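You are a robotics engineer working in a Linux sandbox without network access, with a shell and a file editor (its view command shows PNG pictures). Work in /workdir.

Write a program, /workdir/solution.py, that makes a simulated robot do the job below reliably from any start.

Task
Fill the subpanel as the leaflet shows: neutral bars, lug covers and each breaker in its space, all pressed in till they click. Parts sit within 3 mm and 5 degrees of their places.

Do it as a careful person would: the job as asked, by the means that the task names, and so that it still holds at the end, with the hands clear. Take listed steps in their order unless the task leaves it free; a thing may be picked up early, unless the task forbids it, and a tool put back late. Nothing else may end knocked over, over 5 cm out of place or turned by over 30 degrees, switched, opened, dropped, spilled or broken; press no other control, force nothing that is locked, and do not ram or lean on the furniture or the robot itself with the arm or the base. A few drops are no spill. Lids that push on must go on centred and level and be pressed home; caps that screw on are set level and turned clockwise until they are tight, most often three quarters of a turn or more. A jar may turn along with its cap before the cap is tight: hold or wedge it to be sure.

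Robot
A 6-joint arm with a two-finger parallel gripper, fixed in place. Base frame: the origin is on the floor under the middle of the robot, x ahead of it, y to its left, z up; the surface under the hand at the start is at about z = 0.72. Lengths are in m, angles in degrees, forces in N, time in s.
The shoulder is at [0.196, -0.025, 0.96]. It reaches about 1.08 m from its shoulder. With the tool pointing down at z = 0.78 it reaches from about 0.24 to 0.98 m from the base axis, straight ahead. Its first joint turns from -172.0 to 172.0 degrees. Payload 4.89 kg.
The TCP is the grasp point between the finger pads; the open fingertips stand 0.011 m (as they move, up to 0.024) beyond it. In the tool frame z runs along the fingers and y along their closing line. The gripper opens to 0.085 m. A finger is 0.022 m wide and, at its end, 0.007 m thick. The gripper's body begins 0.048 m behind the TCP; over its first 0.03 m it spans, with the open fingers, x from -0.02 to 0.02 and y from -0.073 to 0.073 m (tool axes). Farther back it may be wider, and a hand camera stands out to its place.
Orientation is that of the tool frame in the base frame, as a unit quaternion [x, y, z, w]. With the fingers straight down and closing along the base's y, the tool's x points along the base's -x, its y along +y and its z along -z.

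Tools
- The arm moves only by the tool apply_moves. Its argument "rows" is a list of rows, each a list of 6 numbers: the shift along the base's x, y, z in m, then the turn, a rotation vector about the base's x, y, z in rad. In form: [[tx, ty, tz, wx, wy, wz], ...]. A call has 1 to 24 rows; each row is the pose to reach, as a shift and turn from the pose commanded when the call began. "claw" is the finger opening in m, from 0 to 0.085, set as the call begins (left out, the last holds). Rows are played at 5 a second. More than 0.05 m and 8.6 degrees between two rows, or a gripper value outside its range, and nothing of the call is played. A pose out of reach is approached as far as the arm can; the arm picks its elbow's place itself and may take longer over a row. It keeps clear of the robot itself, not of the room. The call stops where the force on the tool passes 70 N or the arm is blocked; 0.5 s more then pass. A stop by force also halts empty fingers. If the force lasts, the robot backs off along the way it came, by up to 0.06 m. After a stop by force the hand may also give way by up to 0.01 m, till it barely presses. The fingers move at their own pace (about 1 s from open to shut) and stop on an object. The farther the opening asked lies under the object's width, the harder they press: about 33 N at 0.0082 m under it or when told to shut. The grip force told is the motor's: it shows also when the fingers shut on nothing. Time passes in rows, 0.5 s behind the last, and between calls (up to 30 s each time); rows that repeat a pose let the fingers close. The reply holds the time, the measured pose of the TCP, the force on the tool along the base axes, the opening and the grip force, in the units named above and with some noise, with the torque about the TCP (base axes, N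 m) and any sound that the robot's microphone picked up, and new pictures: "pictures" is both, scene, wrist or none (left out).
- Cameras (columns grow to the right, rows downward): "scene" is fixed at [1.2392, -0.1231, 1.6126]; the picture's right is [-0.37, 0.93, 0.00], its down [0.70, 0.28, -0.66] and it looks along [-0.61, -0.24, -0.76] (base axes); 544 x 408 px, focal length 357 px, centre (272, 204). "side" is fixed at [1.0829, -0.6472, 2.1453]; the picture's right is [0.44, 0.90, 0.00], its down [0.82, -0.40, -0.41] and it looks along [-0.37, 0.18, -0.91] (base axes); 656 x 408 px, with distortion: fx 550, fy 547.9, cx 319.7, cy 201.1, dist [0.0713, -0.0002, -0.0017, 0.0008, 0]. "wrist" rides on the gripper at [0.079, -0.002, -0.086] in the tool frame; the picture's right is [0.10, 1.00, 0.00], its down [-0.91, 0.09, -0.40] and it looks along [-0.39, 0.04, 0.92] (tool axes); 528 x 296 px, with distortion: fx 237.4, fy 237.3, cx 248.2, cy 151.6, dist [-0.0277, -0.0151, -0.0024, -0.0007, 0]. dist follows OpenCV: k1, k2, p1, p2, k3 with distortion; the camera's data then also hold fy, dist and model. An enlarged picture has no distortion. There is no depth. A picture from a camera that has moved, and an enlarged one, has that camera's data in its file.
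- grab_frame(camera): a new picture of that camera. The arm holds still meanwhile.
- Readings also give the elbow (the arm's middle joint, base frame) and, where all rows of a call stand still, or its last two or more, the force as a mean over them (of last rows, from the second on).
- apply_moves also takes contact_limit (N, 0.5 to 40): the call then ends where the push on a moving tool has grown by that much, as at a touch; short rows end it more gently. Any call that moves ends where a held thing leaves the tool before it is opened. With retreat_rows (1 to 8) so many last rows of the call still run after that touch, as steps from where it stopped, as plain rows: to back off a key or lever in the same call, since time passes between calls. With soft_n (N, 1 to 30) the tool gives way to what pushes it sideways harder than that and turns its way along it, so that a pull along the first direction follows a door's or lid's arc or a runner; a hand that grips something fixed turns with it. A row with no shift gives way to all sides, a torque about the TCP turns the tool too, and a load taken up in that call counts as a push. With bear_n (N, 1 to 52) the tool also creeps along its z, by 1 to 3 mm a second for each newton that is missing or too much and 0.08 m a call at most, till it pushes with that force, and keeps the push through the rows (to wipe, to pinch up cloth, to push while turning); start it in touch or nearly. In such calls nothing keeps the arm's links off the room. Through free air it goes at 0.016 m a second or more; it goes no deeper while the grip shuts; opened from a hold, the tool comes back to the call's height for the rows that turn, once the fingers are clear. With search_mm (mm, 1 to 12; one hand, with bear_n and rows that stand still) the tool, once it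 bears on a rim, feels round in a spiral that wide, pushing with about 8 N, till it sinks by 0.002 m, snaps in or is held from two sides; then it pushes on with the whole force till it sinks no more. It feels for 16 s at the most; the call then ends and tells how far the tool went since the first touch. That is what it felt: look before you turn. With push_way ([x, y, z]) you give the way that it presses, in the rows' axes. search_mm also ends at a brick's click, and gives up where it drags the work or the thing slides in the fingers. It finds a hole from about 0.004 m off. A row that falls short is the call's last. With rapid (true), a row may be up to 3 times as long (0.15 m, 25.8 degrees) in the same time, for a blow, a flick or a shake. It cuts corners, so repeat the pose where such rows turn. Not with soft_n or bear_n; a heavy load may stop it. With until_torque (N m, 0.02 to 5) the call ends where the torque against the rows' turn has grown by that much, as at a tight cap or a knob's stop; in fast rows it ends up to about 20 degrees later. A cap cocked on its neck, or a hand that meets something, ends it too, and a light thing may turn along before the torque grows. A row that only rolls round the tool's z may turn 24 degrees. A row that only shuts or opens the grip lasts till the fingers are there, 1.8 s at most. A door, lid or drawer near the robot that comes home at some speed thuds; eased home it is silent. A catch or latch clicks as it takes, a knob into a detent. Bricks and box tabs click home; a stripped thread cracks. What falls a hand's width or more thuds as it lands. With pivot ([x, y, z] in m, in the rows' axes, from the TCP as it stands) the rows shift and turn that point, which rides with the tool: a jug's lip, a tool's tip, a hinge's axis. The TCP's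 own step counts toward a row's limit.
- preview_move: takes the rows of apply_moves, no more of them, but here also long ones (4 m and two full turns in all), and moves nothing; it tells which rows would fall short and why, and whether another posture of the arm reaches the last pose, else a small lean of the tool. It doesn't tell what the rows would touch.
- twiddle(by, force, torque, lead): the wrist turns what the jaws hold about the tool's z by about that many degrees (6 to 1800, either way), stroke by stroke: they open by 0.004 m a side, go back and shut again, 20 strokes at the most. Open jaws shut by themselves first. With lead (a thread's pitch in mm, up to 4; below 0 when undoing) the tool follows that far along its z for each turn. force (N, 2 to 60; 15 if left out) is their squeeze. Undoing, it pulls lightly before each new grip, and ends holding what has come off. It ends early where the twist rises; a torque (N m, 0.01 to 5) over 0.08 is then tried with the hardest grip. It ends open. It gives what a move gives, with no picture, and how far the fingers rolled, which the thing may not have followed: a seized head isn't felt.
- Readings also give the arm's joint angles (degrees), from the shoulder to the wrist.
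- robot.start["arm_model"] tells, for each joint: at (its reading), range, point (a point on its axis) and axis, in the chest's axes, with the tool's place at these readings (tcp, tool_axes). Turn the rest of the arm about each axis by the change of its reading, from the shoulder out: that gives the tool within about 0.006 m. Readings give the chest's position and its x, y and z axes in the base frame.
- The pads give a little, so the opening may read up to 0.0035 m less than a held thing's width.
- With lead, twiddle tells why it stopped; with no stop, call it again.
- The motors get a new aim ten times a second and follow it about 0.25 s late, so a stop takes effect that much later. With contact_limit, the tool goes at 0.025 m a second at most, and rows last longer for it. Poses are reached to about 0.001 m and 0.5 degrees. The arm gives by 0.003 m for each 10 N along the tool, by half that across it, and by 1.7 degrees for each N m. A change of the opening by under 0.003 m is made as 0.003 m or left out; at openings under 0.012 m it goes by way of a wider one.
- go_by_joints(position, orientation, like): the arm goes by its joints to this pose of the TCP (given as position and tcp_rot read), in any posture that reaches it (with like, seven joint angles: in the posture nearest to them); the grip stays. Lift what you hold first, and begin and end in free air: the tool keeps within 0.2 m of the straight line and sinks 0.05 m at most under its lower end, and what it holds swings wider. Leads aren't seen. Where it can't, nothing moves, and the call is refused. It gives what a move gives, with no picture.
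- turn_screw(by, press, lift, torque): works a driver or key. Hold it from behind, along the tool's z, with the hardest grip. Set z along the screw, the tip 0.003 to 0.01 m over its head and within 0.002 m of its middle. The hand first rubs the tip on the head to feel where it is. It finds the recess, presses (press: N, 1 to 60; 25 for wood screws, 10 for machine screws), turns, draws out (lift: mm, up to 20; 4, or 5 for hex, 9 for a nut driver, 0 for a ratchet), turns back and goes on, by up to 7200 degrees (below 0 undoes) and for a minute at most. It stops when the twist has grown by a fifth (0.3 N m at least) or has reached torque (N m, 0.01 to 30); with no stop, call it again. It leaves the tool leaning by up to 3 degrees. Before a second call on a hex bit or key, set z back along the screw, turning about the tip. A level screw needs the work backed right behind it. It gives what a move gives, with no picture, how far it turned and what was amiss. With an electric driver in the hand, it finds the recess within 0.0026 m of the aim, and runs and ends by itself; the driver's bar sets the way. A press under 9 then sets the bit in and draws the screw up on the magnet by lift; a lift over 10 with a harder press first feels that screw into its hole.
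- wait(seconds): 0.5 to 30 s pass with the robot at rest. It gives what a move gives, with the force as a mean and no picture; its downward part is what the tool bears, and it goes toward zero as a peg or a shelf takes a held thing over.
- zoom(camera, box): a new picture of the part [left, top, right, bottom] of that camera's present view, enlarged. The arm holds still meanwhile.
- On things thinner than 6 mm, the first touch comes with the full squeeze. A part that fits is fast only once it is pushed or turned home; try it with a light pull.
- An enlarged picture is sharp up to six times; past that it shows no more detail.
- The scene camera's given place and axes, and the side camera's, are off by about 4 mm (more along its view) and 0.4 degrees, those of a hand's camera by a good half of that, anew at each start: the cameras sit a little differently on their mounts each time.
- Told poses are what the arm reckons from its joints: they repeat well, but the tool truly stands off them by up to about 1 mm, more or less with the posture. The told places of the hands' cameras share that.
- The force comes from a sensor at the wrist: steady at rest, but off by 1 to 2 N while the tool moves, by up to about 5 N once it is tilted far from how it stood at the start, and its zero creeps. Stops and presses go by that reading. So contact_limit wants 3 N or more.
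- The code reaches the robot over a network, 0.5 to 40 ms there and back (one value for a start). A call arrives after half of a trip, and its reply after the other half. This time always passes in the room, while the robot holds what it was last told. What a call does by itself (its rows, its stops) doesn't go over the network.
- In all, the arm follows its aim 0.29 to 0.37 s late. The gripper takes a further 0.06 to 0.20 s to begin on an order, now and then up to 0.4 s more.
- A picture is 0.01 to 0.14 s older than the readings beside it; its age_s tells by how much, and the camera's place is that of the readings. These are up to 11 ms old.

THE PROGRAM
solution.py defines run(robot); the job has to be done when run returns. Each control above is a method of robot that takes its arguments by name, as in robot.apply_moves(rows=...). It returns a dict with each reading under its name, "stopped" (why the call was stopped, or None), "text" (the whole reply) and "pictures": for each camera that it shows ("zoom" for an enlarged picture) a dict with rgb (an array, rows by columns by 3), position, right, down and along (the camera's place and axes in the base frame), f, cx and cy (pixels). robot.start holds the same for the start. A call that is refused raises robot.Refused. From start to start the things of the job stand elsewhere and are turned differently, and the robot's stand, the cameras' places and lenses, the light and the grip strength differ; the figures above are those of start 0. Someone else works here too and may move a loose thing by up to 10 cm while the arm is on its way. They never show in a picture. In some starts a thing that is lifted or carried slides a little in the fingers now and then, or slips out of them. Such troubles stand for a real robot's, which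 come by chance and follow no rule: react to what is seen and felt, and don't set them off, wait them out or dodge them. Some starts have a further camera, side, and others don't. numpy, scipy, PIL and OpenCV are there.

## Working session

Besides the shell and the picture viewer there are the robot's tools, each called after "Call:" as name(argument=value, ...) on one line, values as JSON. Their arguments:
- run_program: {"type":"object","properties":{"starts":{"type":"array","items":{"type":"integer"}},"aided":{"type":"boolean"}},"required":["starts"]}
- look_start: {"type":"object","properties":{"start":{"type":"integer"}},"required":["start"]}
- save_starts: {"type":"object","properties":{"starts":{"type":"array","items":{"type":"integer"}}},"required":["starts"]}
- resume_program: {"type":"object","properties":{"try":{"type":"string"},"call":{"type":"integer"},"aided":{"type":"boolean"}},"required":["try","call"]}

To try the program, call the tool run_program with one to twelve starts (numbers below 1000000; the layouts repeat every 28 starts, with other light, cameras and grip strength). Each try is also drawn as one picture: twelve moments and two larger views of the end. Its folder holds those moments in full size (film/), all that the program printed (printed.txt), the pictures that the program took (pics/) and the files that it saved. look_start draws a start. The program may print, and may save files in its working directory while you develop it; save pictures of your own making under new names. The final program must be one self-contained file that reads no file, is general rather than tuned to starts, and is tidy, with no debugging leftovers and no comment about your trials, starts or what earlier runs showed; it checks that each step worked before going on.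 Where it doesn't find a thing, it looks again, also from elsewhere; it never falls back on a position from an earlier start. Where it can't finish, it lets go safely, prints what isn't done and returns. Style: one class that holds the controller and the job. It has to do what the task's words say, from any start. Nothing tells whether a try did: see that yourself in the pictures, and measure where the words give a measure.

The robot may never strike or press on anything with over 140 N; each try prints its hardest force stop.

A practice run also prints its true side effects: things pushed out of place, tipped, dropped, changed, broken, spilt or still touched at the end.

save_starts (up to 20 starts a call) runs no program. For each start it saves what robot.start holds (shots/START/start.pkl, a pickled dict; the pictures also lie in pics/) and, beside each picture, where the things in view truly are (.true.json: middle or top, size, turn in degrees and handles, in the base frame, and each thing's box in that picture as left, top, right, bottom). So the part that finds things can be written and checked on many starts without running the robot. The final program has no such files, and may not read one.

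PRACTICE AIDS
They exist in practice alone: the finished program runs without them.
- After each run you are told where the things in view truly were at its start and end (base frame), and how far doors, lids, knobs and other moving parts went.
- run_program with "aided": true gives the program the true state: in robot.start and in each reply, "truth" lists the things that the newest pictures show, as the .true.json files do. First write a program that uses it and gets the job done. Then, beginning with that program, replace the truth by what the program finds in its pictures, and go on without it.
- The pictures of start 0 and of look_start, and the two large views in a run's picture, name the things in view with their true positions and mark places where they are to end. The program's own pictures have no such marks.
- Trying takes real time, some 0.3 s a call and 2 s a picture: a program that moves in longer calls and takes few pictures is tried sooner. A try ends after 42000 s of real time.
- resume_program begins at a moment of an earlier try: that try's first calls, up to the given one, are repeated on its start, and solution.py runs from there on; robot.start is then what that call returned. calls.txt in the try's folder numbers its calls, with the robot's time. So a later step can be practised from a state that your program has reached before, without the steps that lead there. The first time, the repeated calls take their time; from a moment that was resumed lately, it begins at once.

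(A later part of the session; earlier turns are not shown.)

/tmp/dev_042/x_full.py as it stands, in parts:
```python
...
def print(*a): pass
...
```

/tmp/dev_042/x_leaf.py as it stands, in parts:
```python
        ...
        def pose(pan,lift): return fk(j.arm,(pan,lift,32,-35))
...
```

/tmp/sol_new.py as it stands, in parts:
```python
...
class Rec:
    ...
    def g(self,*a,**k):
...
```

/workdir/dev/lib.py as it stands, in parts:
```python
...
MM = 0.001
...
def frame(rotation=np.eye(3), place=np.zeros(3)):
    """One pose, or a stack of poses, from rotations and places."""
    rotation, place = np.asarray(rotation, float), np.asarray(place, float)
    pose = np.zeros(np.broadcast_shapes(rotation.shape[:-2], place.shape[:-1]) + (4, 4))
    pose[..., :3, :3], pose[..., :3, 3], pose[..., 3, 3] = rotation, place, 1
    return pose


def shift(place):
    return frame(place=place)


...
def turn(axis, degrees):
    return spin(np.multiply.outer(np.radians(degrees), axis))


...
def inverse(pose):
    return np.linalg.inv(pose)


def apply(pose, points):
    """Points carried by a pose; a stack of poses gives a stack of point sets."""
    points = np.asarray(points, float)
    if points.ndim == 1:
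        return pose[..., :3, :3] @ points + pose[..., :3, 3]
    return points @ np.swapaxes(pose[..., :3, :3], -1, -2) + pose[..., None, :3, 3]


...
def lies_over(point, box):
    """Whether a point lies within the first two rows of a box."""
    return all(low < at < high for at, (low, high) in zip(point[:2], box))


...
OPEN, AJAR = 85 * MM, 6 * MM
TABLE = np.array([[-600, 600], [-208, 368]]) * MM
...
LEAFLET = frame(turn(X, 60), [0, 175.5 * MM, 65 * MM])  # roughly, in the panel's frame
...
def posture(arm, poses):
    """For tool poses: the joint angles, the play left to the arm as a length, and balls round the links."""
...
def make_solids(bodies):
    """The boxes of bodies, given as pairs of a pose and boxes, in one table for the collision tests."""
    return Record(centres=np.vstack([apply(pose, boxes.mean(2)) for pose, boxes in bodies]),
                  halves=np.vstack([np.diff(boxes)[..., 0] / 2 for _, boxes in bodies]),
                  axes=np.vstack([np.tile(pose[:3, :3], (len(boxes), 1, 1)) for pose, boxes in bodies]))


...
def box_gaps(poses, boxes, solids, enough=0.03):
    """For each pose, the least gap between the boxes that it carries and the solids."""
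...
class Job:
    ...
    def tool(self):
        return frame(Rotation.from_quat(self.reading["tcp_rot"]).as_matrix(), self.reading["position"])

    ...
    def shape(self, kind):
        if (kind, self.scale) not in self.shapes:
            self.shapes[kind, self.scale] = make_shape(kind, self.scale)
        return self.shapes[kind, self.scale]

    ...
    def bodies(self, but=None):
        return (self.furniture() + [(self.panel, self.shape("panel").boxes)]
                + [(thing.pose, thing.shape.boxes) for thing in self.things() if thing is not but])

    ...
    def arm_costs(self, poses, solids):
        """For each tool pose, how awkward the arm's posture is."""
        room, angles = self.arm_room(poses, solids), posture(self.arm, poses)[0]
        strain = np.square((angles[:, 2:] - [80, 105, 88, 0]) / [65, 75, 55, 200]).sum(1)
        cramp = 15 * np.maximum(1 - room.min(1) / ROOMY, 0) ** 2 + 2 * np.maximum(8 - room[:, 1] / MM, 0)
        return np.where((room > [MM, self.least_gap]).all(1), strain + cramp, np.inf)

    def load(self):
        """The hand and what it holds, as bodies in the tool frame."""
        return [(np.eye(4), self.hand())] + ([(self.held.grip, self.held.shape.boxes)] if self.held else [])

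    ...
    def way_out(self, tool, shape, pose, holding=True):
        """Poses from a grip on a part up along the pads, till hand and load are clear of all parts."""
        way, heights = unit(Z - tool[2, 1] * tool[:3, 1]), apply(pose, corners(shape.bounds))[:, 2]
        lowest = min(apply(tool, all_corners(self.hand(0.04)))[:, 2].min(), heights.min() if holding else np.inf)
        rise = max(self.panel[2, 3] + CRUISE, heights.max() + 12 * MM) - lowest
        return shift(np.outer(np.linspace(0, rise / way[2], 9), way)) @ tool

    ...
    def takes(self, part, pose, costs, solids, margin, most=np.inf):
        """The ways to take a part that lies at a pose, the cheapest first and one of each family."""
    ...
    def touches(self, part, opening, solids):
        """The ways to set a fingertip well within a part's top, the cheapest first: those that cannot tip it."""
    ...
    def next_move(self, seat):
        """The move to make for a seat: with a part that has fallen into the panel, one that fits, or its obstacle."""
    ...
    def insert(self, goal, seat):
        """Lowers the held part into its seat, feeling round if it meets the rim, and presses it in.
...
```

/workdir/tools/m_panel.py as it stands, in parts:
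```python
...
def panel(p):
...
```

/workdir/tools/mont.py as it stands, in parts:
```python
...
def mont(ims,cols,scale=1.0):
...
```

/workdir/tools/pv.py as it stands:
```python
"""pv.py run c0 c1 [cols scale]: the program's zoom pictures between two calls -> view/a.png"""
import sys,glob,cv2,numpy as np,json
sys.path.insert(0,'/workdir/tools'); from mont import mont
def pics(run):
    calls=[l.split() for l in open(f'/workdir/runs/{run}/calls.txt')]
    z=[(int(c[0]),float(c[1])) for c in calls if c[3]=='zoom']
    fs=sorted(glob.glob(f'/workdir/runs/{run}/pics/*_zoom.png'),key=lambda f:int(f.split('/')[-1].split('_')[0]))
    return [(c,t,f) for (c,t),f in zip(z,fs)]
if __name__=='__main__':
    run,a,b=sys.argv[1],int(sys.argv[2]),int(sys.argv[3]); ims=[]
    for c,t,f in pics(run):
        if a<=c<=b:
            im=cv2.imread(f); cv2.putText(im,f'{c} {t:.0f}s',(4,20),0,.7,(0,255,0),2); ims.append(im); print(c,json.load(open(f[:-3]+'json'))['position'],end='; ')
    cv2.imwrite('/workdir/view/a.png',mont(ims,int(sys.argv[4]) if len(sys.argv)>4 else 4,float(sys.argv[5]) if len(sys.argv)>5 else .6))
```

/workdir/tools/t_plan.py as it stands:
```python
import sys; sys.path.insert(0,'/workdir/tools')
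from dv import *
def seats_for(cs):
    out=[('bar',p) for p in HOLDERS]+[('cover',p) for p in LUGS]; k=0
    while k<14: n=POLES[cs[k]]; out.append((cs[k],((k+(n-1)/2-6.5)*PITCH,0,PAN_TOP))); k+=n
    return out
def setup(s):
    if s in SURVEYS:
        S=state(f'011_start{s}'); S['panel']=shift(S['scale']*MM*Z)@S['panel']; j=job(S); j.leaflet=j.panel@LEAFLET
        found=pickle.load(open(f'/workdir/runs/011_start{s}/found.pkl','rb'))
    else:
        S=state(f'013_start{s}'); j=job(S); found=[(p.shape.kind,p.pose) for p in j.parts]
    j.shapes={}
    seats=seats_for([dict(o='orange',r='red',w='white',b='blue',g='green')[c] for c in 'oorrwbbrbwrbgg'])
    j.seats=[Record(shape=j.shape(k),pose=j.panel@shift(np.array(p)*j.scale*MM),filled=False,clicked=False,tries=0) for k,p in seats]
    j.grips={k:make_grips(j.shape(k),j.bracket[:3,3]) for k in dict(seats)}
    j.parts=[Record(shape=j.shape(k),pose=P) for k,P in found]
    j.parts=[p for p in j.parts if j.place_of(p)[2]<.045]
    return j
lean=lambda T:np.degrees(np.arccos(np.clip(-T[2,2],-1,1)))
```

Call:
run_program(starts=[1103,1104,1105,1106,1107,1108,1109,1110,1111,1112])

```text
start 1103: the program ran to its end; ended at 1133 s after 666 calls; force stops 0; side effects: none; picture: runs/043_start1103/film.png
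truly, at the start (base frame, m): neutral bar middle [0.133, -0.604, 0.735], turned -82.0 degrees; neutral bar middle [0.524, -0.212, 0.732], turned -161.0 degrees; yellow lug cover middle [0.072, -0.673, 0.737], turned 118.0 degrees; yellow lug cover middle [0.574, -0.162, 0.737], turned -22.0 degrees; orange double breaker middle [0.23, -0.666, 0.759], turned -137.0 degrees; red breaker middle [0.229, -0.814, 0.759], turned 43.0 degrees; red breaker middle [0.73, -0.342, 0.759], turned -137.0 degrees; white breaker middle [0.312, -0.735, 0.759], turned 43.0 degrees; blue breaker middle [0.18, -0.713, 0.759], turned 43.0 degrees; blue breaker middle [0.138, -0.752, 0.759], turned -137.0 degrees; red breaker middle [0.271, -0.774, 0.759], turned 43.0 degrees; blue breaker middle [0.716, -0.208, 0.759], turned 42.0 degrees; white breaker middle [0.772, -0.303, 0.759], turned -137.0 degrees; red breaker middle [0.688, -0.381, 0.759], turned 43.0 degrees; blue breaker middle [0.674, -0.248, 0.759], turned -137.0 degrees; green double breaker middle [0.624, -0.295, 0.759], turned -137.0 degrees
truly, at the end (base frame, m): neutral bar middle [0.425, -0.603, 0.777], turned -137.0 degrees; neutral bar middle [0.55, -0.485, 0.777], turned -137.0 degrees; yellow lug cover middle [0.272, -0.511, 0.776], turned 134.0 degrees; yellow lug cover middle [0.324, -0.462, 0.776], turned -47.0 degrees; orange double breaker middle [0.321, -0.58, 0.78], turned 43.0 degrees; red breaker middle [0.489, -0.422, 0.78], turned 43.0 degrees; red breaker middle [0.435, -0.472, 0.781], turned 43.0 degrees; white breaker middle [0.383, -0.522, 0.78], turned 43.0 degrees; blue breaker middle [0.401, -0.505, 0.78], turned 44.0 degrees; blue breaker middle [0.506, -0.406, 0.78], turned 43.0 degrees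; red breaker middle [0.347, -0.555, 0.78], turned 43.0 degrees; blue breaker middle [0.454, -0.455, 0.78], turned 43.0 degrees; white breaker middle [0.471, -0.439, 0.78], turned 44.0 degrees; red breaker middle [0.366, -0.539, 0.78], turned 44.0 degrees; blue breaker middle [0.418, -0.489, 0.78], turned 44.0 degrees; green double breaker middle [0.533, -0.381, 0.781], turned 43.0 degrees
Trying again: stopped in row 5: the held thing left the tool; the commanded pose is now the measured one
Trying again: stopped in row 5: the held thing left the tool; the commanded pose is now the measured one

start 1104: the program ran to its end; ended at 1234 s after 688 calls; force stops 0; side effects: none; picture: runs/043_start1104/film.png
truly, at the start (base frame, m): neutral bar middle [0.213, -0.665, 0.752], turned -176.0 degrees; neutral bar middle [0.645, -0.269, 0.752], turned 118.0 degrees; yellow lug cover middle [0.142, -0.725, 0.755], turned -142.0 degrees; yellow lug cover middle [0.573, -0.221, 0.742], turned 70.0 degrees; orange double breaker middle [0.283, -0.731, 0.777], turned -139.0 degrees; red breaker middle [0.856, -0.38, 0.777], turned -139.0 degrees; red breaker middle [0.767, -0.457, 0.777], turned -139.0 degrees; white breaker middle [0.228, -0.918, 0.756], turned -134.0 degrees; blue breaker middle [0.32, -0.845, 0.777], turned -139.0 degrees; blue breaker middle [0.185, -0.817, 0.777], turned -139.0 degrees; red breaker middle [0.812, -0.418, 0.777], turned -139.0 degrees; blue breaker middle [0.229, -0.778, 0.777], turned -139.0 degrees; white breaker middle [0.365, -0.806, 0.777], turned -139.0 degrees; red breaker middle [0.766, -0.153, 0.751], turned 29.0 degrees; blue breaker middle [0.758, -0.319, 0.777], turned -139.0 degrees; green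 double breaker middle [0.704, -0.365, 0.777], turned -139.0 degrees
truly, at the end (base frame, m): neutral bar middle [0.486, -0.676, 0.796], turned -139.0 degrees; neutral bar middle [0.62, -0.559, 0.796], turned 41.0 degrees; yellow lug cover middle [0.333, -0.574, 0.794], turned -49.0 degrees; yellow lug cover middle [0.388, -0.525, 0.794], turned -49.0 degrees; orange double breaker middle [0.379, -0.648, 0.8], turned 41.0 degrees; red breaker middle [0.56, -0.492, 0.799], turned 41.0 degrees; red breaker middle [0.409, -0.623, 0.799], turned 41.0 degrees; white breaker middle [0.541, -0.508, 0.799], turned 41.0 degrees; blue breaker middle [0.579, -0.475, 0.799], turned 41.0 degrees; blue breaker middle [0.522, -0.525, 0.799], turned 41.0 degrees; red breaker middle [0.427, -0.606, 0.8], turned 41.0 degrees; blue breaker middle [0.465, -0.573, 0.799], turned 41.0 degrees; white breaker middle [0.446, -0.59, 0.8], turned 41.0 degrees; red breaker middle [0.503, -0.541, 0.799], turned 41.0 degrees; blue breaker middle [0.484, -0.557, 0.799], turned 41.0 degrees; green double breaker middle [0.607, -0.451, 0.8], turned 41.0 degrees

start 1105: the program ran to its end; ended at 1575 s after 876 calls; force stops 0; side effects: none; picture: runs/043_start1105/film.png
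truly, at the start (base frame, m): neutral bar middle [0.229, -0.588, 0.734], turned -55.0 degrees; neutral bar middle [0.6, -0.13, 0.734], turned -21.0 degrees; yellow lug cover middle [0.186, -0.676, 0.736], turned 55.0 degrees; yellow lug cover middle [0.501, -0.069, 0.722], turned -25.0 degrees; orange double breaker middle [0.671, -0.2, 0.758], turned -130.0 degrees; red breaker middle [0.426, -0.678, 0.758], turned -129.0 degrees; red breaker middle [0.292, -0.675, 0.758], turned -129.0 degrees; white breaker middle [0.315, -0.841, 0.73], turned -129.0 degrees; blue breaker middle [0.782, -0.231, 0.758], turned -129.0 degrees; blue breaker middle [0.134, -0.651, 0.737], turned -152.0 degrees; red breaker middle [0.713, -0.146, 0.758], turned -129.0 degrees; blue breaker middle [0.738, -0.269, 0.758], turned -128.0 degrees; white breaker middle [0.818, -0.186, 0.758], turned -129.0 degrees; red breaker middle [0.687, -0.012, 0.737], turned 49.0 degrees; blue breaker middle [0.391, -0.723, 0.758], turned -129.0 degrees; green double breaker middle [0.335, -0.621, 0.758], turned 51.0 degrees
truly, at the end (base frame, m): neutral bar middle [0.518, -0.533, 0.776], turned -129.0 degrees; neutral bar middle [0.625, -0.398, 0.776], turned -128.0 degrees; yellow lug cover middle [0.355, -0.463, 0.774], turned 51.0 degrees; yellow lug cover middle [0.399, -0.407, 0.774], turned 52.0 degrees; orange double breaker middle [0.413, -0.524, 0.779], turned 51.0 degrees; red breaker middle [0.435, -0.496, 0.779], turned 51.0 degrees; red breaker middle [0.45, -0.477, 0.779], turned 51.0 degrees; white breaker middle [0.54, -0.364, 0.779], turned 52.0 degrees; blue breaker middle [0.496, -0.42, 0.779], turned 51.0 degrees; blue breaker middle [0.57, -0.326, 0.779], turned 51.0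 degrees; red breaker middle [0.511, -0.401, 0.779], turned 51.0 degrees; blue breaker middle [0.526, -0.383, 0.779], turned 52.0 degrees; white breaker middle [0.465, -0.458, 0.779], turned 52.0 degrees; red breaker middle [0.556, -0.345, 0.779], turned 51.0 degrees; blue breaker middle [0.48, -0.439, 0.779], turned 51.0 degrees; green double breaker middle [0.593, -0.297, 0.779], turned 51.0 degrees
Trying again: stopped in row 6: the held thing left the tool; the commanded pose is now the measured one
Trying again: stopped in row 5: the held thing left the tool; the commanded pose is now the measured one
Trying again: stopped in row 7: the held thing left the tool; the commanded pose is now the measured one
Trying again: the part does not go into its seat
Trying again: stopped in row 10: the held thing left the tool; the commanded pose is now the measured one

start 1106: the program ran to its end; ended at 1867 s after 1198 calls; force stops 0; side effects: none; picture: runs/043_start1106/film.png
truly, at the start (base frame, m): neutral bar middle [0.187, -0.657, 0.745], turned -120.0 degrees; neutral bar middle [0.678, -0.299, 0.748], turned -135.0 degrees; yellow lug cover middle [0.119, -0.717, 0.75], turned 162.0 degrees; yellow lug cover middle [0.637, -0.291, 0.75], turned 76.0 degrees; orange double breaker middle [0.304, -0.737, 0.771], turned -142.0 degrees; red breaker middle [0.377, -0.811, 0.771], turned -142.0 degrees; red breaker middle [0.68, -0.347, 0.771], turned -41.0 degrees; white breaker middle [0.207, -0.812, 0.771], turned 38.0 degrees; blue breaker middle [0.334, -0.845, 0.771], turned -142.0 degrees; blue breaker middle [0.817, -0.468, 0.771], turned -142.0 degrees; red breaker middle [0.29, -0.88, 0.771], turned 38.0 degrees; blue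 breaker middle [0.251, -0.778, 0.771], turned 38.0 degrees; white breaker middle [0.753, -0.177, 0.746], turned 42.0 degrees; red breaker middle [0.815, -0.337, 0.771], turned -142.0 degrees; blue breaker middle [0.773, -0.502, 0.771], turned 38.0 degrees; green double breaker middle [0.718, -0.413, 0.771], turned -142.0 degrees
truly, at the end (base frame, m): neutral bar middle [0.63, -0.591, 0.789], turned -142.0 degrees; neutral bar middle [0.498, -0.694, 0.789], turned 38.0 degrees; yellow lug cover middle [0.358, -0.591, 0.787], turned -142.0 degrees; yellow lug cover middle [0.413, -0.548, 0.787], turned 38.0 degrees; orange double breaker middle [0.399, -0.662, 0.791], turned 38.0 degrees; red breaker middle [0.521, -0.568, 0.791], turned 38.0 degrees; red breaker middle [0.427, -0.641, 0.791], turned 38.0 degrees; white breaker middle [0.465, -0.612, 0.791], turned 38.0 degrees; blue breaker middle [0.539, -0.553, 0.791], turned 38.0 degrees; blue breaker middle [1.014, -0.258, 0.737], turned -141.0 degrees; red breaker middle [0.576, -0.524, 0.792], turned 38.0 degrees; blue breaker middle [0.483, -0.597, 0.791], turned 38.0 degrees; white breaker middle [0.558, -0.539, 0.791], turned 38.0 degrees; red breaker middle [0.446, -0.626, 0.791], turned 38.0 degrees; blue breaker middle [0.502, -0.582, 0.791], turned 38.0 degrees; green double breaker middle [0.623, -0.488, 0.792], turned 38.0 degrees
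Trying again: stopped in row 11: the held thing left the tool; the commanded pose is now the measured one
Trying again: stopped in row 19: the held thing left the tool; the commanded pose is now the measured one
Trying again: stopped in row 22: the held thing left the tool; the commanded pose is now the measured one
Not done: part 15 of the leaflet (blue) is not pressed into its place

start 1107: the program ran to its end; ended at 1152 s after 643 calls; force stops 0; side effects: none; picture: runs/043_start1107/film.png
truly, at the start (base frame, m): neutral bar middle [0.232, -0.552, 0.747], turned 15.0 degrees; neutral bar middle [0.637, -0.143, 0.747], turned 135.0 degrees; yellow lug cover middle [0.163, -0.631, 0.75], turned -152.0 degrees; yellow lug cover middle [0.589, -0.15, 0.75], turned 152.0 degrees; orange double breaker middle [0.334, -0.604, 0.771], turned -134.0 degrees; red breaker middle [0.458, -0.709, 0.751], turned -51.0 degrees; red breaker middle [0.287, -0.653, 0.771], turned -134.0 degrees; white breaker middle [0.324, -0.805, 0.751], turned -125.0 degrees; blue breaker middle [0.38, -0.71, 0.771], turned -132.0 degrees; blue breaker middle [0.247, -0.694, 0.771], turned -134.0 degrees; red breaker middle [0.815, -0.258, 0.771], turned -134.0 degrees; blue breaker middle [0.775, -0.299, 0.771], turned -134.0 degrees; white breaker middle [0.826, -0.36, 0.743], turned -44.0 degrees; red breaker middle [0.794, -0.126, 0.771], turned -134.0 degrees; blue breaker middle [0.754, -0.167, 0.771], turned -134.0 degrees; green double breaker middle [0.707, -0.216, 0.771], turned -134.0 degrees
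truly, at the end (base frame, m): neutral bar middle [0.525, -0.533, 0.789], turned 46.0 degrees; neutral bar middle [0.644, -0.409, 0.789], turned 46.0 degrees; yellow lug cover middle [0.369, -0.448, 0.788], turned -134.0 degrees; yellow lug cover middle [0.418, -0.397, 0.788], turned 46.0 degrees; orange double breaker middle [0.421, -0.514, 0.792], turned 46.0 degrees; red breaker middle [0.58, -0.349, 0.793], turned 46.0 degrees; red breaker middle [0.446, -0.488, 0.792], turned 46.0 degrees; white breaker middle [0.479, -0.454, 0.793], turned 46.0 degrees; blue breaker middle [0.496, -0.437, 0.793], turned 46.0 degrees; blue breaker middle [0.596, -0.332, 0.793], turned 46.0 degrees; red breaker middle [0.463, -0.471, 0.792], turned 46.0 degrees; blue breaker middle [0.512, -0.42, 0.793], turned 46.0 degrees; white breaker middle [0.563, -0.367, 0.792], turned 46.0 degrees; red breaker middle [0.529, -0.402, 0.793], turned 46.0 degrees; blue breaker middle [0.546, -0.384, 0.792], turned 46.0 degrees; green double breaker middle [0.622, -0.306, 0.793], turned 46.0 degrees

start 1108: the program ran to its end; ended at 1537 s after 844 calls; force stops 0; side effects: none; picture: runs/043_start1108/film.png
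truly, at the start (base frame, m): neutral bar middle [0.283, -0.607, 0.736], turned 80.0 degrees; neutral bar middle [0.711, -0.267, 0.733], turned 84.0 degrees; yellow lug cover middle [0.169, -0.681, 0.738], turned -33.0 degrees; yellow lug cover middle [0.731, -0.188, 0.738], turned -65.0 degrees; orange double breaker middle [0.759, -0.355, 0.759], turned 40.0 degrees; red breaker middle [0.901, -0.371, 0.759], turned 40.0 degrees; red breaker middle [0.816, -0.442, 0.759], turned 40.0 degrees; white breaker middle [0.349, -0.835, 0.759], turned -140.0 degrees; blue breaker middle [0.276, -0.884, 0.732], turned -140.0 degrees; blue breaker middle [0.203, -0.732, 0.739], turned -140.0 degrees; red breaker middle [0.859, -0.406, 0.759], turned -140.0 degrees; blue breaker middle [0.852, -0.276, 0.759], turned -140.0 degrees; white breaker middle [0.81, -0.312, 0.759], turned -140.0 degrees; red breaker middle [0.307, -0.735, 0.759], turned 40.0 degrees; blue breaker middle [0.434, -0.763, 0.759], turned 40.0 degrees; green double breaker middle [0.358, -0.692, 0.759], turned 40.0 degrees
truly, at the end (base frame, m): neutral bar middle [0.55, -0.642, 0.777], turned 40.0 degrees; neutral bar middle [0.677, -0.535, 0.777], turned 40.0 degrees; yellow lug cover middle [0.407, -0.545, 0.775], turned -50.0 degrees; yellow lug cover middle [0.461, -0.5, 0.775], turned -50.0 degrees; orange double breaker middle [0.451, -0.614, 0.78], turned 40.0 degrees; red breaker middle [0.622, -0.471, 0.78], turned 40.0 degrees; red breaker middle [0.496, -0.576, 0.78], turned 40.0 degrees; white breaker middle [0.604, -0.486, 0.78], turned 40.0 degrees; blue breaker middle [0.64, -0.456, 0.78], turned 40.0 degrees; blue breaker middle [0.586, -0.501, 0.78], turned 40.0 degrees;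 red breaker middle [0.568, -0.516, 0.78], turned 40.0 degrees; blue breaker middle [0.55, -0.531, 0.78], turned 40.0 degrees; white breaker middle [0.514, -0.561, 0.78], turned 40.0 degrees; red breaker middle [0.478, -0.591, 0.78], turned 40.0 degrees; blue breaker middle [0.532, -0.546, 0.78], turned 40.0 degrees; green double breaker middle [0.667, -0.433, 0.78], turned 40.0 degrees
Trying again: stopped in row 6: the held thing left the tool; the commanded pose is now the measured one
Trying again: stopped in row 16: the held thing left the tool; the commanded pose is now the measured one
Trying again: stopped in row 9: the held thing left the tool; the commanded pose is now the measured one
Trying again: stopped in row 11: the held thing left the tool; the commanded pose is now the measured one
Trying again: stopped in row 7: the held thing left the tool; the commanded pose is now the measured one

start 1109: the program ran to its end; ended at 1430 s after 790 calls; force stops 1, the hardest at 72 N; side effects: none; picture: runs/043_start1109/film.png
truly, at the start (base frame, m): neutral bar middle [0.329, -0.574, 0.736], turned -101.0 degrees; neutral bar middle [0.723, -0.168, 0.736], turned -49.0 degrees; yellow lug cover middle [0.254, -0.692, 0.741], turned 20.0 degrees; yellow lug cover middle [0.792, -0.076, 0.741], turned -161.0 degrees; orange double breaker middle [0.789, -0.244, 0.763], turned -131.0 degrees; red breaker middle [0.9, -0.281, 0.763], turned 49.0 degrees; red breaker middle [0.862, -0.325, 0.763], turned -133.0 degrees; white breaker middle [0.423, -0.85, 0.742], turned -118.0 degrees; blue breaker middle [0.518, -0.714, 0.763], turned 49.0 degrees; blue breaker middle [0.479, -0.758, 0.763], turned -133.0 degrees; red breaker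 middle [0.344, -0.748, 0.763], turned 49.0 degrees; blue breaker middle [0.352, -0.631, 0.763], turned -50.0 degrees; white breaker middle [0.938, -0.238, 0.763], turned -131.0 degrees; red breaker middle [0.79, -0.023, 0.741], turned 49.0 degrees; blue breaker middle [0.835, -0.192, 0.763], turned -131.0 degrees; green double breaker middle [0.428, -0.652, 0.763], turned -131.0 degrees
truly, at the end (base frame, m): neutral bar middle [0.618, -0.572, 0.781], turned -131.0 degrees; neutral bar middle [0.733, -0.442, 0.781], turned -131.0 degrees; yellow lug cover middle [0.456, -0.494, 0.78], turned 48.0 degrees; yellow lug cover middle [0.504, -0.439, 0.78], turned -131.0 degrees; orange double breaker middle [0.512, -0.559, 0.784], turned 49.0 degrees; red breaker middle [0.666, -0.385, 0.784], turned 49.0 degrees; red breaker middle [0.553, -0.513, 0.784], turned 49.0 degrees; white breaker middle [0.65, -0.403, 0.784], turned 49.0 degrees; blue breaker middle [0.585, -0.476, 0.784], turned 49.0 degrees; blue breaker middle [0.682, -0.366, 0.784], turned 49.0 degrees; red breaker middle [0.537, -0.531, 0.784], turned 49.0 degrees; blue breaker middle [0.601, -0.458, 0.784], turned 48.0 degrees; white breaker middle [0.569, -0.494, 0.784], turned 49.0 degrees; red breaker middle [0.617, -0.439, 0.784], turned 49.0 degrees; blue breaker middle [0.633, -0.421, 0.785], turned 49.0 degrees; green double breaker middle [0.707, -0.338, 0.784], turned 49.0 degrees

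start 1110: the program ran to its end; ended at 1167 s after 651 calls; force stops 0; side effects: none; picture: runs/043_start1110/film.png
truly, at the start (base frame, m): neutral bar middle [0.212, -0.658, 0.736], turned -142.0 degrees; neutral bar middle [0.657, -0.153, 0.738], turned -61.0 degrees; yellow lug cover middle [0.158, -0.646, 0.741], turned -80.0 degrees; yellow lug cover middle [0.694, -0.086, 0.741], turned -20.0 degrees; orange double breaker middle [0.713, -0.256, 0.763], turned 44.0 degrees; red breaker middle [0.78, -0.342, 0.763], turned -136.0 degrees; red breaker middle [0.366, -0.748, 0.763], turned -136.0 degrees; white breaker middle [0.231, -0.728, 0.763], turned 44.0 degrees; blue breaker middle [0.324, -0.788, 0.763], turned -136.0 degrees; blue breaker middle [0.273, -0.687, 0.763], turned 44.0 degrees; red breaker middle [0.821, -0.301, 0.763], turned -136.0 degrees; blue breaker middle [0.804, -0.167, 0.763], turned 44.0 degrees; white breaker middle [0.407, -0.707, 0.763], turned 44.0 degrees; red breaker middle [0.862, -0.261, 0.763], turned -136.0 degrees; blue breaker middle [0.763, -0.207, 0.763], turned -136.0 degrees; green double breaker middle [0.322, -0.639, 0.763], turned 44.0 degrees
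truly, at the end (base frame, m): neutral bar middle [0.642, -0.451, 0.781], turned -136.0 degrees; neutral bar middle [0.518, -0.572, 0.781], turned -136.0 degrees; yellow lug cover middle [0.362, -0.482, 0.78], turned -46.0 degrees; yellow lug cover middle [0.413, -0.431, 0.78], turned -45.0 degrees; orange double breaker middle [0.413, -0.551, 0.784], turned 44.0 degrees; red breaker middle [0.456, -0.508, 0.785], turned 45.0 degrees; red breaker middle [0.439, -0.525, 0.784], turned 44.0 degrees; white breaker middle [0.561, -0.405, 0.784], turned 44.0 degrees; blue breaker middle [0.596, -0.371, 0.784], turned 45.0 degrees; blue breaker middle [0.491, -0.474, 0.785], turned 44.0 degrees; red breaker middle [0.526, -0.44, 0.784], turned 45.0 degrees; blue breaker middle [0.544, -0.422, 0.784], turned 45.0 degrees; white breaker middle [0.473, -0.491, 0.785], turned 45.0 degrees; red breaker middle [0.579, -0.388, 0.784], turned 45.0 degrees; blue breaker middle [0.509, -0.456, 0.784], turned 45.0 degrees; green double breaker middle [0.622, -0.345, 0.785], turned 45.0 degrees
Trying again: stopped in row 6: the held thing left the tool; the commanded pose is now the measured one
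Trying again: stopped in row 6: the held thing left the tool; the commanded pose is now the measured one
Trying again: stopped in row 22: the held thing left the tool; the commanded pose is now the measured one

start 1111: the program ran to its end; ended at 1533 s after 885 calls; force stops 0; side effects: none; picture: runs/043_start1111/film.png
truly, at the start (base frame, m): neutral bar middle [0.161, -0.678, 0.749], turned -168.0 degrees; neutral bar middle [0.641, -0.252, 0.752], turned -49.0 degrees; yellow lug cover middle [0.082, -0.705, 0.754], turned -49.0 degrees; yellow lug cover middle [0.736, -0.126, 0.74], turned 119.0 degrees; orange double breaker middle [0.688, -0.356, 0.776], turned -141.0 degrees; red breaker middle [0.348, -0.769, 0.776], turned -141.0 degrees; red breaker middle [0.304, -0.805, 0.776], turned 39.0 degrees; white breaker middle [0.741, -0.312, 0.776], turned 39.0 degrees; blue breaker middle [0.218, -0.738, 0.776], turned 39.0 degrees; blue breaker middle [0.745, -0.446, 0.776], turned 39.0 degrees; red breaker middle [0.789, -0.41, 0.776], turned 40.0 degrees; blue breaker middle [0.785, -0.276, 0.776], turned -141.0 degrees; white breaker middle [0.174, -0.774, 0.776], turned 39.0 degrees; red breaker middle [0.834, -0.374, 0.776], turned -141.0 degrees; blue breaker middle [0.259, -0.841, 0.776], turned 39.0 degrees; green double breaker middle [0.271, -0.695, 0.776], turned -141.0 degrees
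truly, at the end (base frame, m): neutral bar middle [0.601, -0.539, 0.794], turned -141.0 degrees; neutral bar middle [0.468, -0.647, 0.794], turned -141.0 degrees; yellow lug cover middle [0.324, -0.545, 0.793], turned 39.0 degrees; yellow lug cover middle [0.379, -0.5, 0.793], turned 39.0 degrees; orange double breaker middle [0.368, -0.617, 0.797], turned 39.0 degrees; red breaker middle [0.396, -0.594, 0.797], turned 39.0 degrees; red breaker middle [0.414, -0.579, 0.797], turned 40.0 degrees; white breaker middle [0.526, -0.488, 0.797], turned 39.0 degrees; blue breaker middle [0.452, -0.548, 0.797], turned 39.0 degrees; blue breaker middle [0.47, -0.533, 0.797], turned 39.0 degrees; red breaker middle [0.489, -0.518, 0.797], turned 39.0 degrees; blue breaker middle [0.508, -0.503, 0.797], turned 39.0 degrees; white breaker middle [0.433, -0.564, 0.797], turned 39.0 degrees; red breaker middle [0.545, -0.473, 0.797], turned 39.0 degrees; blue breaker middle [0.563, -0.457, 0.797], turned 39.0 degrees; green double breaker middle [0.592, -0.434, 0.797], turned 39.0 degrees
Trying again: the fingers met something on their way to the part
Trying again: stopped in row 6: the held thing left the tool; the commanded pose is now the measured one
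Trying again: the part does not sit in the fingers as it should
Trying again: stopped in row 7: the held thing left the tool; the commanded pose is now the measured one
Trying again: stopped in row 6: the held thing left the tool; the commanded pose is now the measured one

start 1112: the program ran to its end; ended at 1075 s after 614 calls; force stops 2, the hardest at 72 N; side effects: none; picture: runs/043_start1112/film.png
truly, at the start (base frame, m): neutral bar middle [0.17, -0.596, 0.739], turned -137.0 degrees; neutral bar middle [0.597, -0.171, 0.739], turned -2.0 degrees; yellow lug cover middle [0.087, -0.655, 0.741], turned -173.0 degrees; yellow lug cover middle [0.758, -0.066, 0.728], turned -25.0 degrees; orange double breaker middle [0.667, -0.269, 0.764], turned 43.0 degrees; red breaker middle [0.206, -0.706, 0.764], turned -137.0 degrees; red breaker middle [0.163, -0.747, 0.764], turned 43.0 degrees; white breaker middle [0.209, -0.828, 0.742], turned -132.0 degrees; blue breaker middle [0.301, -0.77, 0.764], turned -137.0 degrees; blue breaker middle [0.344, -0.729, 0.764], turned 43.0 degrees; red breaker middle [0.778, -0.318, 0.764], turned -137.0 degrees; blue breaker middle [0.735, -0.359, 0.764], turned -137.0 degrees; white breaker middle [0.821, -0.277, 0.764], turned -137.0 degrees; red breaker middle [0.662, -0.016, 0.737], turned 133.0 degrees; blue breaker middle [0.719, -0.22, 0.764], turned -137.0 degrees; green double breaker middle [0.258, -0.657, 0.764], turned 43.0 degrees
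truly, at the end (base frame, m): neutral bar middle [0.461, -0.591, 0.783], turned -137.0 degrees; neutral bar middle [0.591, -0.468, 0.783], turned -136.0 degrees; yellow lug cover middle [0.301, -0.495, 0.781], turned -137.0 degrees; yellow lug cover middle [0.356, -0.444, 0.781], turned 43.0 degrees; orange double breaker middle [0.353, -0.568, 0.786], turned 43.0 degrees; red breaker middle [0.38, -0.541, 0.786], turned 43.0 degrees; red breaker middle [0.399, -0.524, 0.786], turned 43.0 degrees; white breaker middle [0.509, -0.42, 0.786], turned 43.0 degrees; blue breaker middle [0.545, -0.385, 0.786], turned 43.0 degrees; blue breaker middle [0.436, -0.489, 0.786], turned 43.0 degrees; red breaker middle [0.472, -0.454, 0.786], turned 43.0 degrees; blue breaker middle [0.454, -0.472, 0.786], turned 44.0 degrees; white breaker middle [0.417, -0.507, 0.786], turned 43.0 degrees; red breaker middle [0.527, -0.402, 0.786], turned 44.0 degrees; blue breaker middle [0.49, -0.437, 0.786], turned 43.0 degrees; green double breaker middle [0.573, -0.359, 0.786], turned 43.0 degrees
```

```bash
cd /workdir; ls runs/043_start1106/film | tr '\n' ' '; python3 - <<'E'
import cv2
im=cv2.imread('/workdir/runs/043_start1106/film.png'); cv2.imwrite('/workdir/view/b.png',im[:600])
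E
```

```text
00_0s.png 01_58s.png 02_122s.png 03_222s.png 04_314s.png 05_438s.png 06_673s.png 07_928s.png 08_1142s.png 09_1336s.png 10_1651s.png 11_1867s.png 
```

View /workdir/view/b.png

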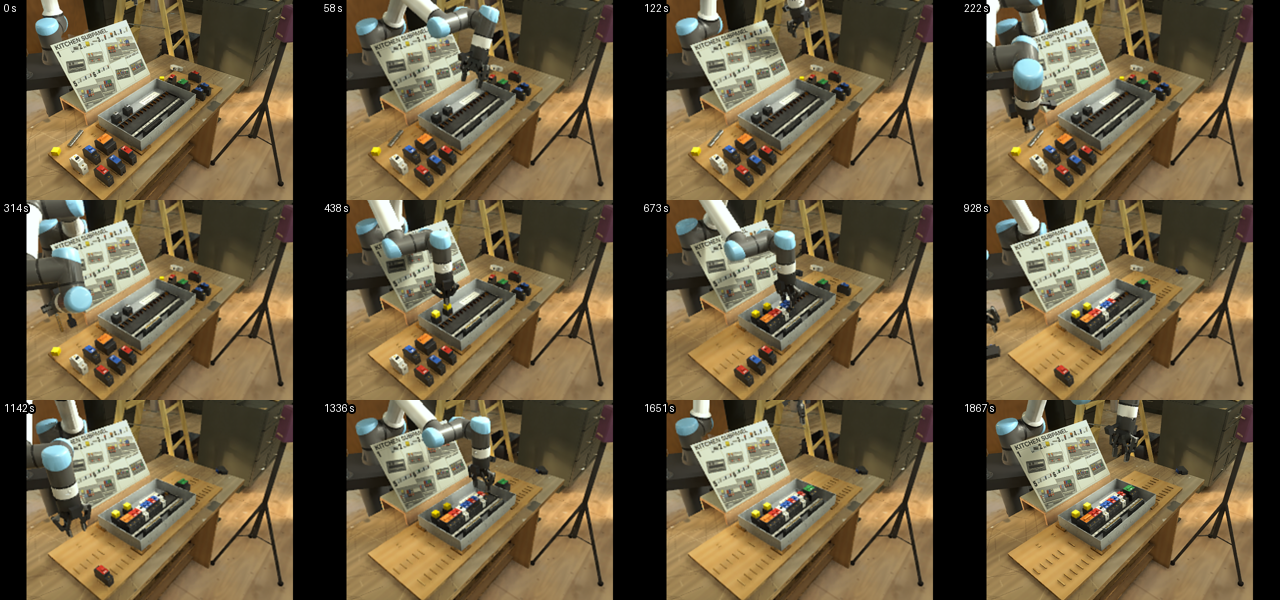

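```bash
cd /workdir && python3 - <<'E'
import sys,json,numpy as np; sys.path.insert(0,'tools'); from pv import pics
c0=np.array([0.511,-0.575]); a=np.radians(37.9); R=np.array([[np.cos(a),np.sin(a)],[-np.sin(a),np.cos(a)]]); last=None
print('part',R@(np.array([1.014,-.258])-c0),'from',R@(np.array([.817,-.468])-c0))
for c,t,f in pics('043_start1106'):
    if 670<t<900:
        p=np.array(json.load(open(f[:-3]+'json'))['position']); q=tuple(np.r_[R@(p[:2]-c0),p[2]-.738].round(2))
        if q!=last: print(f'{c}/{t:.0f}:%d,%d,%d'%tuple(np.array(q)*100),end=' ')
        last=q
E
```

```text
part [ 0.5916377 -0.0588458] from [ 0.30718825 -0.10353927]
403/690:-25,0,16 407/697:-25,0,19 409/703:-40,14,19 416/720:-39,27,19 420/728:-39,28,23 422/732:10,0,24 425/737:10,0,19 444/762:31,0,16 448/769:31,0,19 452/776:31,3,35 455/778:43,14,36 458/782:55,3,35 461/784:43,-2,37 468/791:40,-7,39 473/794:28,-2,37 476/797:45,7,36 479/799:40,19,39 482/802:28,24,37 490/810:45,33,36 495/824:33,16,19 497/827:43,25,20 499/832:54,17,19 501/836:49,2,21 503/841:66,2,23 505/844:56,-7,31 508/851:-40,-7,39 513/854:-27,-2,37 517/862:-45,7,36 522/864:-40,19,39 525/866:-28,24,37 528/869:-43,24,39 534/878:-30,0,16 538/885:-30,0,19 543/898:-56,21,35 
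```

```bash
cd /workdir && python3 - <<'E'
import sys,cv2; sys.path.insert(0,'tools'); from pv import pics; from mont import mont
ims=[]
for c,t,f in pics('043_start1106'):
    if c in(444,448,452,453,458,459,501,503,505,469):
        im=cv2.imread(f); cv2.putText(im,f'{c} {t:.0f}s',(4,20),0,.7,(0,255,0),2); ims.append(im)
cv2.imwrite('view/a.png',mont(ims,5,.5))
E
```

```text
(no output)
```

View /workdir/view/a.png

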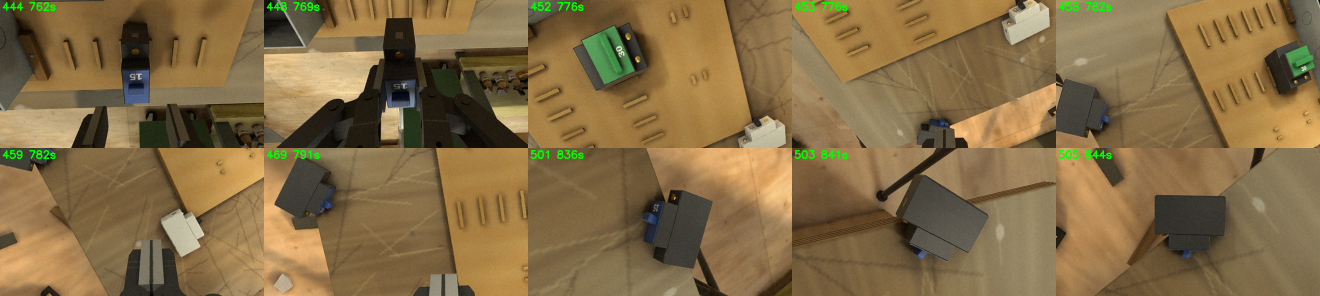

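```bash
cd /workdir && grep -n "def fingertip_holds" -A 14 dev/6_grips.py; grep -n "def lean_cost" -A 5 dev/6_grips.py; cat > /tmp/far.py <<'E'
import sys; sys.path.insert(0,'/workdir/tools')
from t_plan import *
def case(x=.5916,y=-.059,yaw=1,c=(0.511,-0.575),a=37.9,flip=1):
    j=setup(4); j.panel=frame(turn(Z,a),[*c,0.738]); j.leaflet=j.panel@LEAFLET
    for s,(k,p) in zip(j.seats,seats_for([dict(o='orange',r='red',w='white',b='blue',g='green')[c] for c in 'oorrwbbrbwrbgg'])): s.pose=j.panel@shift(np.array(p)*j.scale*MM); s.filled=s.clicked=True
    seat=j.seats[14]; seat.filled=seat.clicked=False; sh=j.shape('blue')
    R=turn(Z,yaw)@np.column_stack([flip*Z,flip*Y,-X]); P=frame(R,np.array([x,y,-15*j.scale*MM+sh.bounds[0,1]])-R@sh.centre)
    p=Record(shape=sh,pose=j.panel@P); j.parts=[p]; j.drags=[]
    return j,p,seat
if __name__=='__main__':
    j,p,seat=case(); print(apply(p.pose,p.shape.centre),j.next_move(seat)); solids=make_solids(j.bodies(p)); g=j.grips['blue']
    T=p.pose@g.holds; ok=(abs(T[:,2,1])<.72)&(T[:,2,2]<-.17); pl=posture(j.arm,T)[1]; print('grips in reach',[(int(w/MM),int(lean(t))) for w,t in zip(g.widths[ok&(pl>MM)],T[ok&(pl>MM)])][:20])
    print('takes',[(t.width,lean(p.pose@t.hold)) for t in j.takes(p,p.pose,g.resting.min(1),solids,MM)])
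    for o in(OPEN,AJAR): print(o,[(round(t.cost,1),int(lean(t.tool))) for t in itertools.islice(j.touches(p,o,solids),5)])
E
python3 /tmp/far.py
```

```text
90:def fingertip_holds(opening):
91-    """Poses of the hand, leaning all ways, in which a fingertip touches down at the origin, and their costs."""
92-    angles = (7, 11, 15, 20) if opening == OPEN else (15, 30, 45)
93-    leans = np.array([(0, 0), *itertools.product(angles, range(0, 360, 30))])
94-    turns = spin(np.radians(leans[:, :1]) * (turn(Z, leans[:, 1]) @ X))[:, None] @ turn(Z, np.arange(0, 360, 30)) @ DOWN
95-    turns, half = turns.reshape(-1, 3, 3), np.array([11, 3.65 if opening else 7.3, 0]) * MM
96-    middle = np.array([0, opening / 2 + half[1] if opening else 0, fingertip(opening)])
97-    return frame(turns) @ shift(half * np.clip(20 * turns[:, 2], -1, 1) - middle), lean_cost(-turns[:, 2, 2])
98-
99-
100-def seat_poses(seat):
101-    """The ways round in which a part fits its seat."""
102-    return seat.pose @ frame(turn(Z, np.arange(0, 360, {"bar": 180, "cover": 90}.get(seat.shape.kind, 360))))
103-
104-
22:def lean_cost(downwardness, most=92):
23-    """What it costs to lean the tool, given the cosine of its lean."""
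24-    lean = np.degrees(np.arccos(np.clip(downwardness, -1, 1)))
25-    return np.where(lean < most, (lean / 18) ** 2, np.inf)
26-
27-
[ 1.01 -0.26  0.74] None
grips in reach [(42, 60), (42, 60), (42, 60), (42, 60), (42, 60), (42, 60), (42, 60), (42, 60), (42, 60), (42, 60), (42, 60), (42, 60), (42, 60), (42, 60), (42, 60), (42, 60), (42, 60), (42, 60), (42, 60), (42, 60)]
takes []
0.085 []
0.006 [(np.float64(33.5), 45), (np.float64(34.5), 45), (np.float64(36.2), 45), (np.float64(37.5), 45), (np.float64(38.4), 45)]
```

```bash
cd /workdir && cat > /tmp/far2.py <<'E'
import sys; sys.path.insert(0,'/tmp')
from far import *
j,p,seat=case(); solids=make_solids(j.bodies(p)); sh=p.shape; resting=j.grips['blue'].resting.min(1); j.least_gap=MM
ts=list(itertools.islice(j.touches(p,AJAR,solids),40)); print(len(ts),[int(posture(j.arm,t.tool[None])[1][0]/MM) for t in ts[:12]])
out=[]
for d,h in itertools.product((0.04,0.07,0.11,0.16,.22),range(0,360,15)):
    way=d*turn(Z,h)@X; steps=shift(np.outer(np.linspace(0,1,9),way)); gaps=box_gaps(shift(2*MM*Z)@steps@p.pose,sh.boxes,solids,0); end=steps[-1]@p.pose
    on=lies_over(apply(inverse(j.panel)@end,sh.centre),TABLE+[.055,-.055])
    if on and gaps.min()>gaps[0]-MM:
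        n=sum(np.isfinite(j.arm_costs(np.vstack([steps@t.tool,j.way_out(t.tool,sh,p.pose,holding=False),shift(np.outer(np.linspace(0,-.012,9),Z))@steps@t.tool]),solids)).all() for t in ts)
        out.append('%d/%d:%d%d n%d'%(d*100,h,any(j.takes(p,end,resting,solids,2.5*MM,resting.min()+16)),any(j.takes(p,end,resting,solids,2.5*MM)),n))
print(*out,sep=', ')
# which lying places have no move
rng=np.random.default_rng(0)
for x in(.5,.54,.58):
    print(x,[''.join('.' if (lambda j,p,s:j.next_move(s))(*case(x,y,yaw)) else 'X' for yaw in(0,90,180,270)) for y in(-.15,-.06,.03,.12)],flush=True)
E
timeout 570 python3 /tmp/far2.py
```

```text
32 [6, 12, 18, 23, 28, 8, 6, 14, 9, 2, 1, 12]
7/180:01 n0, 7/195:00 n0, 7/210:00 n0, 7/225:00 n0, 7/240:00 n0, 7/255:00 n0, 11/165:11 n0, 11/180:11 n0, 11/195:01 n0, 11/210:00 n0, 11/225:00 n0, 11/240:00 n0, 11/255:00 n0, 11/270:00 n0, 16/150:11 n0, 16/165:11 n0, 22/150:11 n0
0.5 ['XXXX', '....', '....', '....']
0.54 ['XXXX', '..XX', '....', '....']
```

```bash
cd /workdir && md5sum solution.py /tmp/solution_042.py runs/043_start1112/solution.py && cat > /tmp/endchk.py <<'E'
import sys,numpy as np,cv2; sys.path[:0]=['/workdir/tools']
from pv import pics; from mont import mont
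D={1103:"425 603 777 -137,550 485 777 -137,272 511 776 134,324 462 776 -47,321 580 780 43,489 422 780 43,435 472 781 43,383 522 780 43,401 505 780 44,506 406 780 43,347 555 780 43,454 455 780 43,471 439 780 44,366 539 780 44,418 489 780 44,533 381 781 43",
1104:"486 676 796 -139,620 559 796 41,333 574 794 -49,388 525 794 -49,379 648 800 41,560 492 799 41,409 623 799 41,541 508 799 41,579 475 799 41,522 525 799 41,427 606 800 41,465 573 799 41,446 590 800 41,503 541 799 41,484 557 799 41,607 451 800 41",
1105:"518 533 776 -129,625 398 776 -128,355 463 774 51,399 407 774 52,413 524 779 51,435 496 779 51,450 477 779 51,540 364 779 52,496 420 779 51,570 326 779 51,511 401 779 51,526 383 779 52,465 458 779 52,556 345 779 51,480 439 779 51,593 297 779 51",
1107:"525 533 789 46,644 409 789 46,369 448 788 -134,418 397 788 46,421 514 792 46,580 349 793 46,446 488 792 46,479 454 793 46,496 437 793 46,596 332 793 46,463 471 792 46,512 420 793 46,563 367 792 46,529 402 793 46,546 384 792 46,622 306 793 46",
1108:"550 642 777 40,677 535 777 40,407 545 775 -50,461 500 775 -50,451 614 780 40,622 471 780 40,496 576 780 40,604 486 780 40,640 456 780 40,586 501 780 40,568 516 780 40,550 531 780 40,514 561 780 40,478 591 780 40,532 546 780 40,667 433 780 40",
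1109:"618 572 781 -131,733 442 781 -131,456 494 780 48,504 439 780 -131,512 559 784 49,666 385 784 49,553 513 784 49,650 403 784 49,585 476 784 49,682 366 784 49,537 531 784 49,601 458 784 48,569 494 784 49,617 439 784 49,633 421 785 49,707 338 784 49",
1110:"642 451 781 -136,518 572 781 -136,362 482 780 -46,413 431 780 -45,413 551 784 44,456 508 785 45,439 525 784 44,561 405 784 44,596 371 784 45,491 474 785 44,526 440 784 45,544 422 784 45,473 491 785 45,579 388 784 45,509 456 784 45,622 345 785 45",
1111:"601 539 794 -141,468 647 794 -141,324 545 793 39,379 500 793 39,368 617 797 39,396 594 797 39,414 579 797 40,526 488 797 39,452 548 797 39,470 533 797 39,489 518 797 39,508 503 797 39,433 564 797 39,545 473 797 39,563 457 797 39,592 434 797 39",
1112:"461 591 783 -137,591 468 783 -136,301 495 781 -137,356 444 781 43,353 568 786 43,380 541 786 43,399 524 786 43,509 420 786 43,545 385 786 43,436 489 786 43,472 454 786 43,454 472 786 44,417 507 786 43,527 402 786 44,490 437 786 43,573 359 786 43"}
K='NNCCorrwbbrbwrbg'
des=np.array([-90-92j,90-92j,-140+88j,-65+88j,*(25.4*np.r_[-6,np.arange(-4.5,5),6])]); ims=[]
for s,t in D.items():
    A=np.array([r.split() for r in t.split(',')],float); p=A[:,0]-1j*A[:,1]
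    o=np.concatenate([i+np.argsort(A[i:k,0]) for i,k in((0,2),(2,4),(4,16))])
    M=np.c_[des,np.ones(16)]; c=np.linalg.lstsq(M,p[o],rcond=None)[0]; per=np.r_[180,180,90,90,[360]*12]
    da=(A[:,3]-np.degrees(np.angle(c[0]))+per/2)%per-per/2
    print(s,''.join(K[i] for i in o[4:]),'worst %.1f mm, %.1f deg; breaker heights span %d mm; bars/covers below them %.1f/%.1f'%(abs(M@c-p[o]).max(),abs(da).max(),np.ptp(A[4:,2]),A[4:,2].mean()-A[:2,2].max(),A[4:,2].mean()-A[2:4,2].max()))
    import glob; im=cv2.imread(sorted(glob.glob(f'/workdir/runs/043_start{s}/film/*.png'))[-1]); h,w=im.shape[:2]; im=cv2.resize(im[h//8:h*7//8,w//8:w*7//8],(400,300)); cv2.putText(im,str(s),(4,20),0,.7,(0,255,0),2); ims.append(im)
cv2.imwrite('/workdir/view/a.png',mont(ims,3,1))
E
python3 /tmp/endchk.py; grep -c "left the tool" runs/043_*/printed.txt | tr '\n' ' '
```

```text
9458c34760d4d7ac5cadf3cad9c32023  solution.py
9458c34760d4d7ac5cadf3cad9c32023  /tmp/solution_042.py
9458c34760d4d7ac5cadf3cad9c32023  runs/043_start1112/solution.py
1103 orrwbbrbwrbg worst 0.8 mm, 0.7 deg; breaker heights span 1 mm; bars/covers below them 3.2/4.2
1104 orrwbbrbwrbg worst 1.1 mm, 0.1 deg; breaker heights span 1 mm; bars/covers below them 3.3/5.3
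1105 orrwbbrbwrbg worst 0.7 mm, 0.5 deg; breaker heights span 0 mm; bars/covers below them 3.0/5.0
1107 orrwbbrbwrbg worst 1.3 mm, 0.1 deg; breaker heights span 1 mm; bars/covers below them 3.6/4.6
1108 orrwbbrbwrbg worst 0.9 mm, 0.0 deg; breaker heights span 0 mm; bars/covers below them 3.0/5.0
1109 orrwbbrbwrbg worst 0.7 mm, 0.6 deg; breaker heights span 1 mm; bars/covers below them 3.1/4.1
1110 orrwbbrbwrbg worst 0.8 mm, 0.5 deg; breaker heights span 1 mm; bars/covers below them 3.3/4.3
1111 orrwbbrbwrbg worst 0.6 mm, 0.8 deg; breaker heights span 0 mm; bars/covers below them 3.0/4.0
1112 orrwbbrbwrbg worst 0.7 mm, 0.5 deg; breaker heights span 0 mm; bars/covers below them 3.0/5.0
runs/043_start1103/printed.txt:2 runs/043_start1104/printed.txt:0 runs/043_start1105/printed.txt:4 runs/043_start1106/printed.txt:3 runs/043_start1107/printed.txt:0 runs/043_start1108/printed.txt:5 runs/043_start1109/printed.txt:0 runs/043_start1110/printed.txt:3 runs/043_start1111/printed.txt:3 runs/043_start1112/printed.txt:0 
```

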